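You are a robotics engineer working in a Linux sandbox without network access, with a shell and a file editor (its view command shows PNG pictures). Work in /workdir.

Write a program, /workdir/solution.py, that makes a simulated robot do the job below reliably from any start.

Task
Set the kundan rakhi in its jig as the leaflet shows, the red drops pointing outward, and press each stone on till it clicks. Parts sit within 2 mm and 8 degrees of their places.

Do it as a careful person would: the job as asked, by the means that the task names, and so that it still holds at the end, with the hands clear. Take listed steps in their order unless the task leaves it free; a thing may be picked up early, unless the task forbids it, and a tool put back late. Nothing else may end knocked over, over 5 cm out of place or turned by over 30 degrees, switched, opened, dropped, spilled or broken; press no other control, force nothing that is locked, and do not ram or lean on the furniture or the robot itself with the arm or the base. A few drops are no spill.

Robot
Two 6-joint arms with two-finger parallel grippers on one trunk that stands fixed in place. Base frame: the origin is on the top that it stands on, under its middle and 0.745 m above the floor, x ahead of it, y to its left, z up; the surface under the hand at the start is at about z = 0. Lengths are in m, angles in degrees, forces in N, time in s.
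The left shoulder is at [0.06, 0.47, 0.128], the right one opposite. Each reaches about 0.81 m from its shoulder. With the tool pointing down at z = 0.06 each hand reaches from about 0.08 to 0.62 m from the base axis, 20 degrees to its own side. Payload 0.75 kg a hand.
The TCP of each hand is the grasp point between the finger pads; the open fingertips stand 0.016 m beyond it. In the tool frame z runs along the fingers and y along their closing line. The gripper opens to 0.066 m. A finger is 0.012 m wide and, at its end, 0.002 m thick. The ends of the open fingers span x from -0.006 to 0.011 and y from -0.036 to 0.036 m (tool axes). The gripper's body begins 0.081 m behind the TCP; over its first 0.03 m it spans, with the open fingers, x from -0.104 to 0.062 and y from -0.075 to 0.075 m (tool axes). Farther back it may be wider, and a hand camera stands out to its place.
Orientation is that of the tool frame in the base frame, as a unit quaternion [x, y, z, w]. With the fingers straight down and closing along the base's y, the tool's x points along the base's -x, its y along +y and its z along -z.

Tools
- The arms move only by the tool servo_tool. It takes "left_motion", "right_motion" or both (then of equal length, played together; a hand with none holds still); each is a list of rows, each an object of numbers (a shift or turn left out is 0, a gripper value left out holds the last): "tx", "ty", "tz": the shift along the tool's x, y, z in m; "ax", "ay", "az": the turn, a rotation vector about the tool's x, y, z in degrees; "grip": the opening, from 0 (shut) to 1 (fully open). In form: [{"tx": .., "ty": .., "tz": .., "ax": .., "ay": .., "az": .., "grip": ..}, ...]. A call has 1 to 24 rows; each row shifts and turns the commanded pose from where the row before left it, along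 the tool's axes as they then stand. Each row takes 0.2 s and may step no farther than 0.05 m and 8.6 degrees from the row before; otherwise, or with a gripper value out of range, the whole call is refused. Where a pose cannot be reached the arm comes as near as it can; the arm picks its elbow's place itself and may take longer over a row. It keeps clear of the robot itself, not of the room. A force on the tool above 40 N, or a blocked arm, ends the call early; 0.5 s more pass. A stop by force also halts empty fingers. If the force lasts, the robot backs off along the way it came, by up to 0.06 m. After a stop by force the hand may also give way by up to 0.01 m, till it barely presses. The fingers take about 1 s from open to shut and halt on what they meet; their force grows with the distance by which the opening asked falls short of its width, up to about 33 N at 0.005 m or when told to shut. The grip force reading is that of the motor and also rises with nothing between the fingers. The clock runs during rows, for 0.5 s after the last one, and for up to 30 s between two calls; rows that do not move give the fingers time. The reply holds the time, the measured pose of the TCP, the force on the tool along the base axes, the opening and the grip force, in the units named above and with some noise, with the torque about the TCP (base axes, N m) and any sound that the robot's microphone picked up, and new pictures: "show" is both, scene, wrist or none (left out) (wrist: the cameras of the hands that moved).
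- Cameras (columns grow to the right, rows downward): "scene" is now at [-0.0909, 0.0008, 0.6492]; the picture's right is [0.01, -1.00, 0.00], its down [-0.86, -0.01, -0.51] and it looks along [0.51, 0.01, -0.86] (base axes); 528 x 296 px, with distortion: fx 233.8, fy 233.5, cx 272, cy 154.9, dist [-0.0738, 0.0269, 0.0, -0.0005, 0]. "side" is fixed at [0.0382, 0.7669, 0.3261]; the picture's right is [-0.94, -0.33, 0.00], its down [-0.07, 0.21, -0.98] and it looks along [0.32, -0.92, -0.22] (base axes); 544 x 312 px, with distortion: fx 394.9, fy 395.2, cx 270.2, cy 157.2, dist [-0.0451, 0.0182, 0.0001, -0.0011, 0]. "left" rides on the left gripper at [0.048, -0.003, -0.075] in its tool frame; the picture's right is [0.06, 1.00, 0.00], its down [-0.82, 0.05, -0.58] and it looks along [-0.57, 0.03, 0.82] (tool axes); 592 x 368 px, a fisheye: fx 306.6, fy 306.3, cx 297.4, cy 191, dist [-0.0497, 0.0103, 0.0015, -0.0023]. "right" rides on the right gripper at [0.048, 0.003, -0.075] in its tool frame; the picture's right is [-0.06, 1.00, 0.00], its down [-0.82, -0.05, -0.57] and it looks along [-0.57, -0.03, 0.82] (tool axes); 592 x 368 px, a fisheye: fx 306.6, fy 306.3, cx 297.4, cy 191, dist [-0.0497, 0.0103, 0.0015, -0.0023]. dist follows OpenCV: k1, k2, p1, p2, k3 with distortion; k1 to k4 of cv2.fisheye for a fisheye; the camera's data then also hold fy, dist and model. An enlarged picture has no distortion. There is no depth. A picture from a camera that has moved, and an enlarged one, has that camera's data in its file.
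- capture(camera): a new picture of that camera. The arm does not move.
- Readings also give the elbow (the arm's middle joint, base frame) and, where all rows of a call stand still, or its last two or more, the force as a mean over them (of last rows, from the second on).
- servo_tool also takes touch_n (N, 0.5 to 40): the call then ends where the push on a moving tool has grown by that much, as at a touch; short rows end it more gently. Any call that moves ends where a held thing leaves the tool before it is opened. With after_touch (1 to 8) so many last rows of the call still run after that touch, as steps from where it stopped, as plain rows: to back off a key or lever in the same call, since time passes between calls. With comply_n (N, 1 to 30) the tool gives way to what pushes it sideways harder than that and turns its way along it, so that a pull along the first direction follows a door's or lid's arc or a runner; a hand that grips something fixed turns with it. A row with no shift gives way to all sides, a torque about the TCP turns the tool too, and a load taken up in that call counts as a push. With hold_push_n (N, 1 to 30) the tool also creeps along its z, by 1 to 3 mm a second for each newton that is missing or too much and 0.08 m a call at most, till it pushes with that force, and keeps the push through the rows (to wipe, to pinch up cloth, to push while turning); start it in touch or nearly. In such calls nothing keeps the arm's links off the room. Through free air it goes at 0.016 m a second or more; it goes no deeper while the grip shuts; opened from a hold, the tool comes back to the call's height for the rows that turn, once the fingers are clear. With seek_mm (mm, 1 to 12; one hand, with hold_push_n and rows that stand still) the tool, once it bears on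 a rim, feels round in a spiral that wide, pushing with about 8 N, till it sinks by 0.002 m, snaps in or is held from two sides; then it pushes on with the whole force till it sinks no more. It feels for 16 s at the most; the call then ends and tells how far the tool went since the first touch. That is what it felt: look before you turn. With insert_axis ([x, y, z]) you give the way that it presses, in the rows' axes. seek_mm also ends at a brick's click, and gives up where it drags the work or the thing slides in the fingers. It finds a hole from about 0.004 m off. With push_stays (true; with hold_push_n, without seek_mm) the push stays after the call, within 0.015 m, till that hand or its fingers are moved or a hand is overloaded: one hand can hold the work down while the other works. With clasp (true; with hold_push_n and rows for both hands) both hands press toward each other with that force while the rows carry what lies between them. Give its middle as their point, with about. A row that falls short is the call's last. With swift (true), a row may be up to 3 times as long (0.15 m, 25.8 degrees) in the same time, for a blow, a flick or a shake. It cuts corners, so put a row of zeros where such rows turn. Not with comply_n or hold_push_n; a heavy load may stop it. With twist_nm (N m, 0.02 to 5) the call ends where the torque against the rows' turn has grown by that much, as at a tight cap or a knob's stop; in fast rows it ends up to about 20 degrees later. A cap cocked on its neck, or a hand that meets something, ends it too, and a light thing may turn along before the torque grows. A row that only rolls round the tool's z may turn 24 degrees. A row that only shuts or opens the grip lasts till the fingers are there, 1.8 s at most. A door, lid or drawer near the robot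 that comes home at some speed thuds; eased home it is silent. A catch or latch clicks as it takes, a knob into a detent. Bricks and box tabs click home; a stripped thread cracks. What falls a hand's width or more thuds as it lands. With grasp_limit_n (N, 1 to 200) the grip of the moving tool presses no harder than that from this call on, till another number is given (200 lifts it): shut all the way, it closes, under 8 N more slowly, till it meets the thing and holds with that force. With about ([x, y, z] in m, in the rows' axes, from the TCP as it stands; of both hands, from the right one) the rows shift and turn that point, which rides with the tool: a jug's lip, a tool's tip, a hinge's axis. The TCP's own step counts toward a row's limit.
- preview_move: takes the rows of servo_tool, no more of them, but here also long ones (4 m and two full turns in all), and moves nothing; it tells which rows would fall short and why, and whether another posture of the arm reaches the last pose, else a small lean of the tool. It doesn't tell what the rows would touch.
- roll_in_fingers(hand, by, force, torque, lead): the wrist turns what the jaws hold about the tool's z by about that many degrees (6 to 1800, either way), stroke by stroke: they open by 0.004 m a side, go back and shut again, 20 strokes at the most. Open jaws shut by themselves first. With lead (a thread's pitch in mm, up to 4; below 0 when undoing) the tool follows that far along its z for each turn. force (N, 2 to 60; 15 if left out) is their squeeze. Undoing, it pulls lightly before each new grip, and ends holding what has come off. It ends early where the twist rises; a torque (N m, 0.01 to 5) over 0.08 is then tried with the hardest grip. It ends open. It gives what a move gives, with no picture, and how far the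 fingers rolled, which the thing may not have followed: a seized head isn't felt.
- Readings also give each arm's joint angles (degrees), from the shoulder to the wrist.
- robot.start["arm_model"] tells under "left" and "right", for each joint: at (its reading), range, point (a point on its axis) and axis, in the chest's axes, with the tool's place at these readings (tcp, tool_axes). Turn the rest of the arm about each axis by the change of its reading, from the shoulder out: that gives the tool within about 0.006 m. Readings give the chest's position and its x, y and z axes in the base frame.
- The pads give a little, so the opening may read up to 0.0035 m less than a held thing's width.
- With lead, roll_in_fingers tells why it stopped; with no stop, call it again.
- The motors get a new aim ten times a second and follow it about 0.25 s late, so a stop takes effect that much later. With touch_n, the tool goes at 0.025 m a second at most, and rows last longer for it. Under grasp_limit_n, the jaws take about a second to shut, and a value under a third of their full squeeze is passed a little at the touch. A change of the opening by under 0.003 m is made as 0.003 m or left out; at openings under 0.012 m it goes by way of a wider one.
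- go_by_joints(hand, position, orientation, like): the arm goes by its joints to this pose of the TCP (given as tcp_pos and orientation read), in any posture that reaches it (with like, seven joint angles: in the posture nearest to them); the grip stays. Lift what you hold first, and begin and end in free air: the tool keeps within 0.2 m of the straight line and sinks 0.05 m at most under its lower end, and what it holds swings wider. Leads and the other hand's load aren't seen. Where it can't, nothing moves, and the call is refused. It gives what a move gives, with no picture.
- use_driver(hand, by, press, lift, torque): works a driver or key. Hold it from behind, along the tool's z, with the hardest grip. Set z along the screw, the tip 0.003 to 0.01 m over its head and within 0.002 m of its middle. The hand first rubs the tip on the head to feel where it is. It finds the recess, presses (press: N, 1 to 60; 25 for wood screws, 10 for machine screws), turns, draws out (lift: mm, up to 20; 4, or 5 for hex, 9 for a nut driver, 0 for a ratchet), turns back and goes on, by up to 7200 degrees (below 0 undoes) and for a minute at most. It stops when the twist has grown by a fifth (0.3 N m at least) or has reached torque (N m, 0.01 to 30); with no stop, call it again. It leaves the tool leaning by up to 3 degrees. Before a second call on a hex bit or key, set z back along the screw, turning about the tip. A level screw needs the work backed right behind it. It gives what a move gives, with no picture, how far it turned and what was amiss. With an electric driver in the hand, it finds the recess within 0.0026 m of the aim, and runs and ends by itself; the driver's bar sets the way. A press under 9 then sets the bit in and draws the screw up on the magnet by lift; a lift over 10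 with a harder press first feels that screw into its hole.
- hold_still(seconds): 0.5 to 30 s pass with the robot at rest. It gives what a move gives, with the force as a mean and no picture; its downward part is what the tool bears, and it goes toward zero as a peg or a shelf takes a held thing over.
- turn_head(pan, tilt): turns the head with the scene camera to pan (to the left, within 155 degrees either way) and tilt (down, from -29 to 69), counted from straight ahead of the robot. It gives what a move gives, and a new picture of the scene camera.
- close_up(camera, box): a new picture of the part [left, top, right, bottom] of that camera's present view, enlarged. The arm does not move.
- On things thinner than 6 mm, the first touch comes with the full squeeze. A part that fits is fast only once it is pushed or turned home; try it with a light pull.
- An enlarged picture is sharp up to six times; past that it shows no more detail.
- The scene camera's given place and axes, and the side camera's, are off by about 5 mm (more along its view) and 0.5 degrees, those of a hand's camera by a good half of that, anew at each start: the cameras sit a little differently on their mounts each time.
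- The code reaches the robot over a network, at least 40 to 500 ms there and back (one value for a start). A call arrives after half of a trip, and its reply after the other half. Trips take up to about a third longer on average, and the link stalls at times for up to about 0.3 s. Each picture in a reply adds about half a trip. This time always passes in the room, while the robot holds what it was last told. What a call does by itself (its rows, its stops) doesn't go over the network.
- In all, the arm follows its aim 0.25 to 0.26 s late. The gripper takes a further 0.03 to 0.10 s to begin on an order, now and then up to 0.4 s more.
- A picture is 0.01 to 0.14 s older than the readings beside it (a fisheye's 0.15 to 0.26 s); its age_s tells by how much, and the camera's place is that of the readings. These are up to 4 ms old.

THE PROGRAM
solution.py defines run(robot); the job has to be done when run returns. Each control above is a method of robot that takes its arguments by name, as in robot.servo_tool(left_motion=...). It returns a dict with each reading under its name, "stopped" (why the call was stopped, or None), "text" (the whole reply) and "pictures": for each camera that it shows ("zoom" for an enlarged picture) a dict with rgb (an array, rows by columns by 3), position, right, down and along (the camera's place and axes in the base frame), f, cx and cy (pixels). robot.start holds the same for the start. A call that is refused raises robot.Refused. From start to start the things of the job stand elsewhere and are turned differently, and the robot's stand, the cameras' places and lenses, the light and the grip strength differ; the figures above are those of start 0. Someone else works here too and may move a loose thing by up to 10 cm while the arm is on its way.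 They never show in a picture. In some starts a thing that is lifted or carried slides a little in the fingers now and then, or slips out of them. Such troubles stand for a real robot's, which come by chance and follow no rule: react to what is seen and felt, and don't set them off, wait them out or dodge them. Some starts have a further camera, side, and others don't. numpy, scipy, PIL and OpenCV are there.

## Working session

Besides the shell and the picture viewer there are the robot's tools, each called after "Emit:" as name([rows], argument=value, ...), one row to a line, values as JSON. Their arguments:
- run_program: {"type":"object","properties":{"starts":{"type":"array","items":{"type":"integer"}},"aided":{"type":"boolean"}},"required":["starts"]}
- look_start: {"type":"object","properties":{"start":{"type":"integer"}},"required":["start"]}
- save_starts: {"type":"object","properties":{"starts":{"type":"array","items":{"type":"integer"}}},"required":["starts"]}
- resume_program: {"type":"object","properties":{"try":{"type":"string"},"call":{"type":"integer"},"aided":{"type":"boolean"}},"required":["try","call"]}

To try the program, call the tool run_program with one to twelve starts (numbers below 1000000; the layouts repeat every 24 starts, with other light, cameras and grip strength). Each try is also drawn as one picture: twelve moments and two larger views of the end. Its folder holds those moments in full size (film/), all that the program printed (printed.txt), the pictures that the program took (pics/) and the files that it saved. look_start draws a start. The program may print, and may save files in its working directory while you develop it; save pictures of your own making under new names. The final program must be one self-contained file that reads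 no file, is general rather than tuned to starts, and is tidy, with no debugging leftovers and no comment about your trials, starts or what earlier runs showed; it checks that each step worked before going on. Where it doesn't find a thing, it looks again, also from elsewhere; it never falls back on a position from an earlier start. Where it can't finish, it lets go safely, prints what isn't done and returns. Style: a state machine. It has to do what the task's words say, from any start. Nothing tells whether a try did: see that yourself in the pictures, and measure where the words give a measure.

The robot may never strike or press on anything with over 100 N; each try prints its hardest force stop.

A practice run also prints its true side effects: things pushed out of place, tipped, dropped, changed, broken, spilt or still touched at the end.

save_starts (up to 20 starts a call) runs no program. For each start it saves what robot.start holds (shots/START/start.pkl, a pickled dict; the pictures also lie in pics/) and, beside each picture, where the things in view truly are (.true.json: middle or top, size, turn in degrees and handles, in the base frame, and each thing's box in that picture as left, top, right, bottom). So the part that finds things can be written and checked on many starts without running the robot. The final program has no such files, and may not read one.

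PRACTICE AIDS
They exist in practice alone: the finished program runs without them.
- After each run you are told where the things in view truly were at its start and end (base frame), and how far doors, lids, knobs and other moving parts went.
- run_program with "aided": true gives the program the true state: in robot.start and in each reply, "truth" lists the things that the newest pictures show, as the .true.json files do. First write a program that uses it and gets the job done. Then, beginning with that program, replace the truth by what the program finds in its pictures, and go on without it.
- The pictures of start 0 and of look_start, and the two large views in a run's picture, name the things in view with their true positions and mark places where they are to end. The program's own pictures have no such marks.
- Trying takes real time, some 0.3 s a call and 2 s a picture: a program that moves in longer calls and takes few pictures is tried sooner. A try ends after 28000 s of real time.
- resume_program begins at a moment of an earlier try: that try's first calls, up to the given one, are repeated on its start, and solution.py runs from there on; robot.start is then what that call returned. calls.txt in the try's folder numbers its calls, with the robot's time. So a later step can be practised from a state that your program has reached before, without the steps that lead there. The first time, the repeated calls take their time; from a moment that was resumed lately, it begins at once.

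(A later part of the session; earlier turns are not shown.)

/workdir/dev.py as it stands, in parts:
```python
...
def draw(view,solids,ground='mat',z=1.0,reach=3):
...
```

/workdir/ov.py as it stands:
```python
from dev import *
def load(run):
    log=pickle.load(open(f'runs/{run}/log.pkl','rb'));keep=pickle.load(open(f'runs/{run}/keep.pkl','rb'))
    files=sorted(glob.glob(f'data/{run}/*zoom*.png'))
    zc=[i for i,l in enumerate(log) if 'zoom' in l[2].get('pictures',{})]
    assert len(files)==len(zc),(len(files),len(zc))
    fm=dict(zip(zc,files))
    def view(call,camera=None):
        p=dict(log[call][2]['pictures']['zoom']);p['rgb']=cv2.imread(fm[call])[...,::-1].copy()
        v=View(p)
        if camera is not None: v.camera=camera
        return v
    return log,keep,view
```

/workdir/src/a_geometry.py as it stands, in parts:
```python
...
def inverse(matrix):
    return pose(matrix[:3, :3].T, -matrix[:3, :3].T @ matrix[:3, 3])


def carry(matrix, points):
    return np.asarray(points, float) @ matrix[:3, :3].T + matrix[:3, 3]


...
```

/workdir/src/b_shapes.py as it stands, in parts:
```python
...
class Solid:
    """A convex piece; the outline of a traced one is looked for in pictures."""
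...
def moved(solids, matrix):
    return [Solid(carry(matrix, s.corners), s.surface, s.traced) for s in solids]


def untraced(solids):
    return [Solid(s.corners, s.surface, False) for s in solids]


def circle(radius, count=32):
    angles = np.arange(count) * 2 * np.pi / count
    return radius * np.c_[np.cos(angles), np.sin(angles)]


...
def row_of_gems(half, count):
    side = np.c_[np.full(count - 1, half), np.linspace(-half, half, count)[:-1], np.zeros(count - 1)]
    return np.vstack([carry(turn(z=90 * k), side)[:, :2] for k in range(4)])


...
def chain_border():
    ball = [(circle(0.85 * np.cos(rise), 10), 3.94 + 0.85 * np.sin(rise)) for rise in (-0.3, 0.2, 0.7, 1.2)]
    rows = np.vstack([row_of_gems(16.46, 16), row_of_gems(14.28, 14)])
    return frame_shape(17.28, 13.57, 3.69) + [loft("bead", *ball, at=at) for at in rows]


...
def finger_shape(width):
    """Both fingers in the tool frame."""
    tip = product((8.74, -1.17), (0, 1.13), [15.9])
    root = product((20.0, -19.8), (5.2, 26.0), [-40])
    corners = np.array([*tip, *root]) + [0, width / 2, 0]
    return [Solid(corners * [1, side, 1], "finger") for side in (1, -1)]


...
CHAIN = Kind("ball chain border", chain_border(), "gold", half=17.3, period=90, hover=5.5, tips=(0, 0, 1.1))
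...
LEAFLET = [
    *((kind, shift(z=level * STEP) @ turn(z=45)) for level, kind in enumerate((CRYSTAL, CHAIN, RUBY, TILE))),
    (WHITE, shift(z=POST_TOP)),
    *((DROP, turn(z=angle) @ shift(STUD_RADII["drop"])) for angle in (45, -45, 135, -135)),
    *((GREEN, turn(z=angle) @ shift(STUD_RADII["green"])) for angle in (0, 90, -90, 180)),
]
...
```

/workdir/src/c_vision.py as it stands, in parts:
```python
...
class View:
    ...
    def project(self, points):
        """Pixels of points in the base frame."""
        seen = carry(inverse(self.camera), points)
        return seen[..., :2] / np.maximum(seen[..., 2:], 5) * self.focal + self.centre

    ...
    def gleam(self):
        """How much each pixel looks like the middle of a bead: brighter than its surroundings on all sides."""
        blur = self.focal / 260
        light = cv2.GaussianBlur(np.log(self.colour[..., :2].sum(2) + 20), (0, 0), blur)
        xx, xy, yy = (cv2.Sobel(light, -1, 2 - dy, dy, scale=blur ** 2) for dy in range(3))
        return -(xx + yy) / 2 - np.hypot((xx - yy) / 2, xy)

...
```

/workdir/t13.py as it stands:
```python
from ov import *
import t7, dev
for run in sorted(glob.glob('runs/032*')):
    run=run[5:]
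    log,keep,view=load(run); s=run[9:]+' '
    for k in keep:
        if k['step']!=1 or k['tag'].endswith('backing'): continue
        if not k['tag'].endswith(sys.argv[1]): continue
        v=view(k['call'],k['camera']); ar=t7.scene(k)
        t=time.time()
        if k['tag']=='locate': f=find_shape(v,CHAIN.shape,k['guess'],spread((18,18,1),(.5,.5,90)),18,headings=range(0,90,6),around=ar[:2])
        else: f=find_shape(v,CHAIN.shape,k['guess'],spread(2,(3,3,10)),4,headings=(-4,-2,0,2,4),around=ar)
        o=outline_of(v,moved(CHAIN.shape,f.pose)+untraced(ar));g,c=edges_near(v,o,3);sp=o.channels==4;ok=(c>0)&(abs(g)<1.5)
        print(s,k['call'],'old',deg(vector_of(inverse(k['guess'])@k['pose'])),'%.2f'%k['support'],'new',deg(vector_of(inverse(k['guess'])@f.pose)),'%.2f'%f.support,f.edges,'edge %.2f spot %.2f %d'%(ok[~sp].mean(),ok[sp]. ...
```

View /workdir/pics/t15.png

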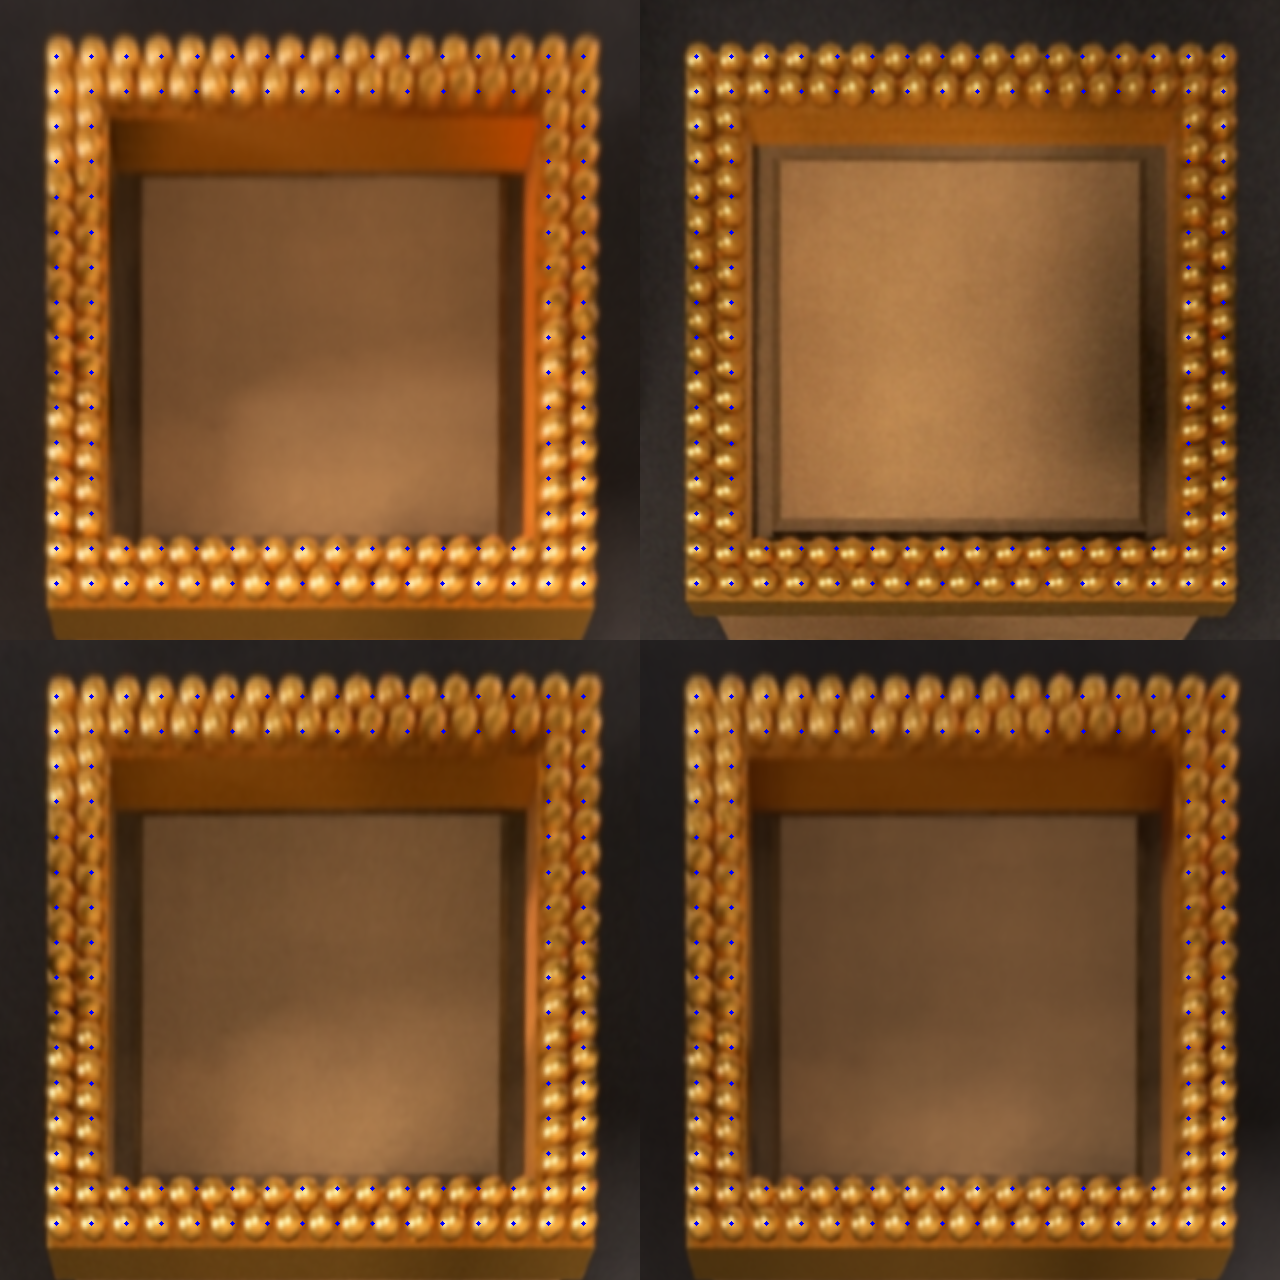

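```bash
cd /workdir && sed -i 's/row_of_gems(16.46, 16), row_of_gems(14.28, 14)/row_of_gems(16.42, 17), row_of_gems(14.5, 16)/' src/b_shapes.py && python3 t13.py seated; cat > t16.py <<'E'
from ov import *
import t7
rows = np.vstack([row_of_gems(16.42, 17), row_of_gems(14.5, 16)])
plain=[Solid(s.corners,'gold') for s in CHAIN.shape]
for run in sorted(glob.glob('runs/032*')):
    run=run[5:];log,keep,view=load(run)
    for k in [k for k in keep if k['step']==1 and k['tag'].startswith('take')][:2]:
        v=view(k['call'],k['camera'])
        P=k['pose'];c=v.project(carry(P,np.c_[rows,np.full(len(rows),4.2)]))
        d=v.beads-c[:,None];w=d[np.arange(len(c)),np.linalg.norm(d,axis=2).argmin(1)];ok=np.hypot(*w.T)<4
        cam=inverse(P)@v.camera
        r=np.c_[(c+w-v.centre)/v.focal,np.ones(len(c))]@cam[:3,:3].T;q=cam[:3,3]+r*((4.2-cam[2,3])/r[:,2:]);e=(q[:,:2]-rows)
        A=np.zeros((len(c),2,4));A[:,0,0]=A[:,1,1]=1;A[:64,:,2]=rows[:64]/16.42;A[64:,:,3]=rows[64:]/14.5
        x=np.linalg.lstsq(A[ok].reshape(-1,4),e[ok].ravel(),rcond=None)[0]
        u=cam[:2,3]/np.hypot(*cam[:2,3])
        print(run,ok.sum(),x,'toward cam %.2f'%(x[:2]@u),'tan %.2f'%(np.hypot(*cam[:2,3])/cam[2,3]),'rms %.2f'%np.std((A@x-e)[ok]),'gleam %.2f'%np.median(v.gleam[tuple((c+w).round().astype(int).clip(0,591).T[::-1])]))
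E
python3 t16.py
```

```text
139  108 old [ 0.26 -0.03 -0.   -0.06  0.07 -0.53] 0.57 new [-0.21 -0.26 -0.38 -0.59  0.25 -0.68] 0.74 378 edge 0.61 spot 0.87 248
165  119 old [-0.37  0.21  0.07 -0.14 -0.03  0.04] 0.55 new [-0.28  0.37  0.32 -0.23  0.43 -0.12] 0.79 368 edge 0.62 spot 0.94 248
204  94 old [-0.19  0.17 -0.07 -0.01 -0.   -0.17] 0.49 new [-0.67  0.32  0.53 -0.99 -0.37 -0.15] 0.68 331 edge 0.43 spot 0.91 248
301  117 old [ 0.24  0.01 -0.02 -0.12  0.05 -0.28] 0.63 new [-0.39  0.07  0.06  0.27 -0.74 -0.34] 0.67 342 edge 0.65 spot 0.68 248
314  97 old [-0.03 -0.05  0.02 -0.02 -0.24  0.07] 0.64 new [ 0.04  0.25 -0.19 -0.53 -0.69 -0.06] 0.75 416 edge 0.58 spot 0.97 248
327  103 old [ 0.76  0.06  0.02 -0.18  0.04 -0.34] 0.47 new [ 0.26  0.13 -0.09 -0.47  0.2  -0.55] 0.72 358 edge 0.50 spot 0.93 248
340  133 old [ 0.48 -0.02  0.    0.08  0.    0.06] 0.35 new [-0.18 -0.07  0.18  0.42 -0.86 -0.05] 0.64 328 edge 0.45 spot 0.83 248
340  136 old [-0.13 -0.15  0.06  0.1  -0.23  0.17] 0.37 new [-0.26 -0.08  0.25  0.38 -0.07  0.2 ] 0.79 370 edge 0.63 spot 0.96 232
340  170 old [ 0.79 -0.66 -0.03  0.04  0.07 -1.07] 0.34 new [ 0.19 -0.01  0.64 -0.52 -0.29 -1.05] 0.56 327 edge 0.29 spot 0.91 248
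340  173 old [ 0.52 -0.06  0.02 -0.23  0.06 -1.19] 0.47 new [ 0.14 -0.07 -0.13 -0.63 -0.37 -1.1 ] 0.71 337 edge 0.52 spot 0.96 202
353  121 old [-0.35  0.44 -0.   -0.01 -0.01  0.02] 0.43 new [-0.37  0.28  0.03  0.54 -0.75 -0.31] 0.64 334 edge 0.42 spot 0.88 248
366  104 old [ 0.38 -0.28  0.01 -0.17  0.01  0.14] 0.58 new [-0.03 -0.42 -0.36 -1.    0.14  0.12] 0.75 395 edge 0.58 spot 0.94 248
379  120 old [ 0.53  0.4   0.02 -0.13  0.07  0.01] 0.46 new [-0.11  0.69  0.55  0.07  0.36 -0.07] 0.73 329 edge 0.67 spot 0.78 248
392  108 old [ 0.2  -0.02  0.02 -0.02  0.03 -0.08] 0.60 new [-0.44  0.05  0.18  0.72 -0.3  -0.06] 0.68 349 edge 0.56 spot 0.80 248
405  100 old [ 0.68  0.06  0.05 -0.25  0.02 -0.01] 0.60 new [ 0.45 -0.03 -0.23 -0.63  0.13 -0.09] 0.75 415 edge 0.57 spot 0.97 248
032_start139 122 [-0.03 -0.07  0.08  0.02] toward cam -0.07 tan 0.74 rms 0.14 gleam 0.50
032_start139 85 [-0.12 -0.15  0.1   0.06] toward cam -0.14 tan 0.88 rms 0.17 gleam 0.46
032_start165 124 [-0.09 -0.03  0.02  0.05] toward cam -0.02 tan 0.41 rms 0.08 gleam 0.62
032_start165 124 [-0.1  -0.06  0.04  0.06] toward cam -0.05 tan 0.47 rms 0.10 gleam 0.65
032_start204 124 [-0.05  0.12  0.05  0.08] toward cam 0.04 tan 0.40 rms 0.10 gleam 0.65
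032_start204 123 [-0.07  0.15  0.09  0.11] toward cam 0.05 tan 0.46 rms 0.11 gleam 0.62
032_start301 56 [-0.04  0.46  0.1   0.15] toward cam -0.46 tan 0.88 rms 0.14 gleam 0.42
032_start301 65 [-0.05  0.4   0.23  0.28] toward cam -0.40 tan 1.00 rms 0.16 gleam 0.38
032_start314 111 [0.14 0.11 0.04 0.15] toward cam -0.15 tan 0.41 rms 0.09 gleam 0.52
032_start314 111 [0.15 0.16 0.11 0.18] toward cam -0.16 tan 0.47 rms 0.12 gleam 0.53
032_start327 122 [-0.01 -0.07  0.07  0.03] toward cam -0.07 tan 0.73 rms 0.14 gleam 0.55
032_start327 83 [-0.08 -0.18  0.09  0.08] toward cam -0.18 tan 0.87 rms 0.16 gleam 0.51
032_start340 9 [ 0.08  0.13 -0.    0.13] toward cam -0.14 tan 0.62 rms 0.16 gleam 0.32
032_start340 16 [-0.12  0.09  0.08  0.23] toward cam -0.08 tan 0.69 rms 0.21 gleam 0.34
032_start353 61 [-0.17  0.25  0.11  0.03] toward cam -0.24 tan 0.57 rms 0.18 gleam 0.47
032_start353 6 [-0.    0.18 -0.24  0.4 ] toward cam -0.18 tan 0.68 rms 0.09 gleam 0.46
032_start366 124 [-0.12 -0.04  0.02  0.04] toward cam -0.04 tan 0.46 rms 0.08 gleam 0.70
032_start366 124 [-0.11 -0.07  0.04  0.06] toward cam -0.06 tan 0.51 rms 0.12 gleam 0.71
032_start379 118 [ 0.01 -0.07  0.06  0.04] toward cam -0.07 tan 0.70 rms 0.15 gleam 0.56
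032_start379 83 [-0.06 -0.15  0.08  0.09] toward cam -0.14 tan 0.88 rms 0.16 gleam 0.51
032_start392 19 [0.09 0.33 0.23 0.1 ] toward cam -0.34 tan 0.88 rms 0.17 gleam 0.37
032_start392 30 [-0.04  0.39  0.21  0.37] toward cam -0.39 tan 0.96 rms 0.15 gleam 0.36
032_start405 124 [ 0.02 -0.01  0.03  0.09] toward cam -0.01 tan 0.39 rms 0.06 gleam 0.62
032_start405 124 [-0.   -0.02  0.04  0.1 ] toward cam -0.02 tan 0.45 rms 0.07 gleam 0.68
```

```bash
cd /workdir && sed -i 's/row_of_gems(16.42, 17), row_of_gems(14.5, 16)/row_of_gems(16.45, 17), row_of_gems(14.55, 16)/' src/b_shapes.py && cat > t15.py <<'E'
from ov import *
ims=[]
for step,rows,H in ((0,row_of_gems(20.02,11),25),(2,row_of_gems(11.13,7),15),(3,row_of_gems(7.21,8),10),(1,np.zeros((0,2)),20)):
    run='032_start405';log,keep,view=load(run);k=[k for k in keep if k['step']==step and k['tag'].startswith('take')][1]
    v=view(k['call'],k['camera'])
    g=np.linspace(-H,H,640,endpoint=False);P=np.dstack([*np.meshgrid(g,g),np.full((640,640),4.0)])
    px=v.project(carry(k['pose'],P)).astype(np.float32)
    src=draw(v,moved(LEAFLET[step][0].shape,k['pose'])+untraced(moved(finger_shape(k['width']),k['tool'])),z=2)
    im=cv2.remap(src,px*2+.5,None,cv2.INTER_CUBIC).copy()
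    for r in rows: cv2.circle(im,tuple(((r+H)*320/H).astype(int)),3,(255,255,255),-1)
    ims.append(im)
cv2.imwrite('pics/t15.png',np.vstack([np.hstack(ims[:2]),np.hstack(ims[2:])]))
E
python3 t15.py
```

```text
(no output)
```

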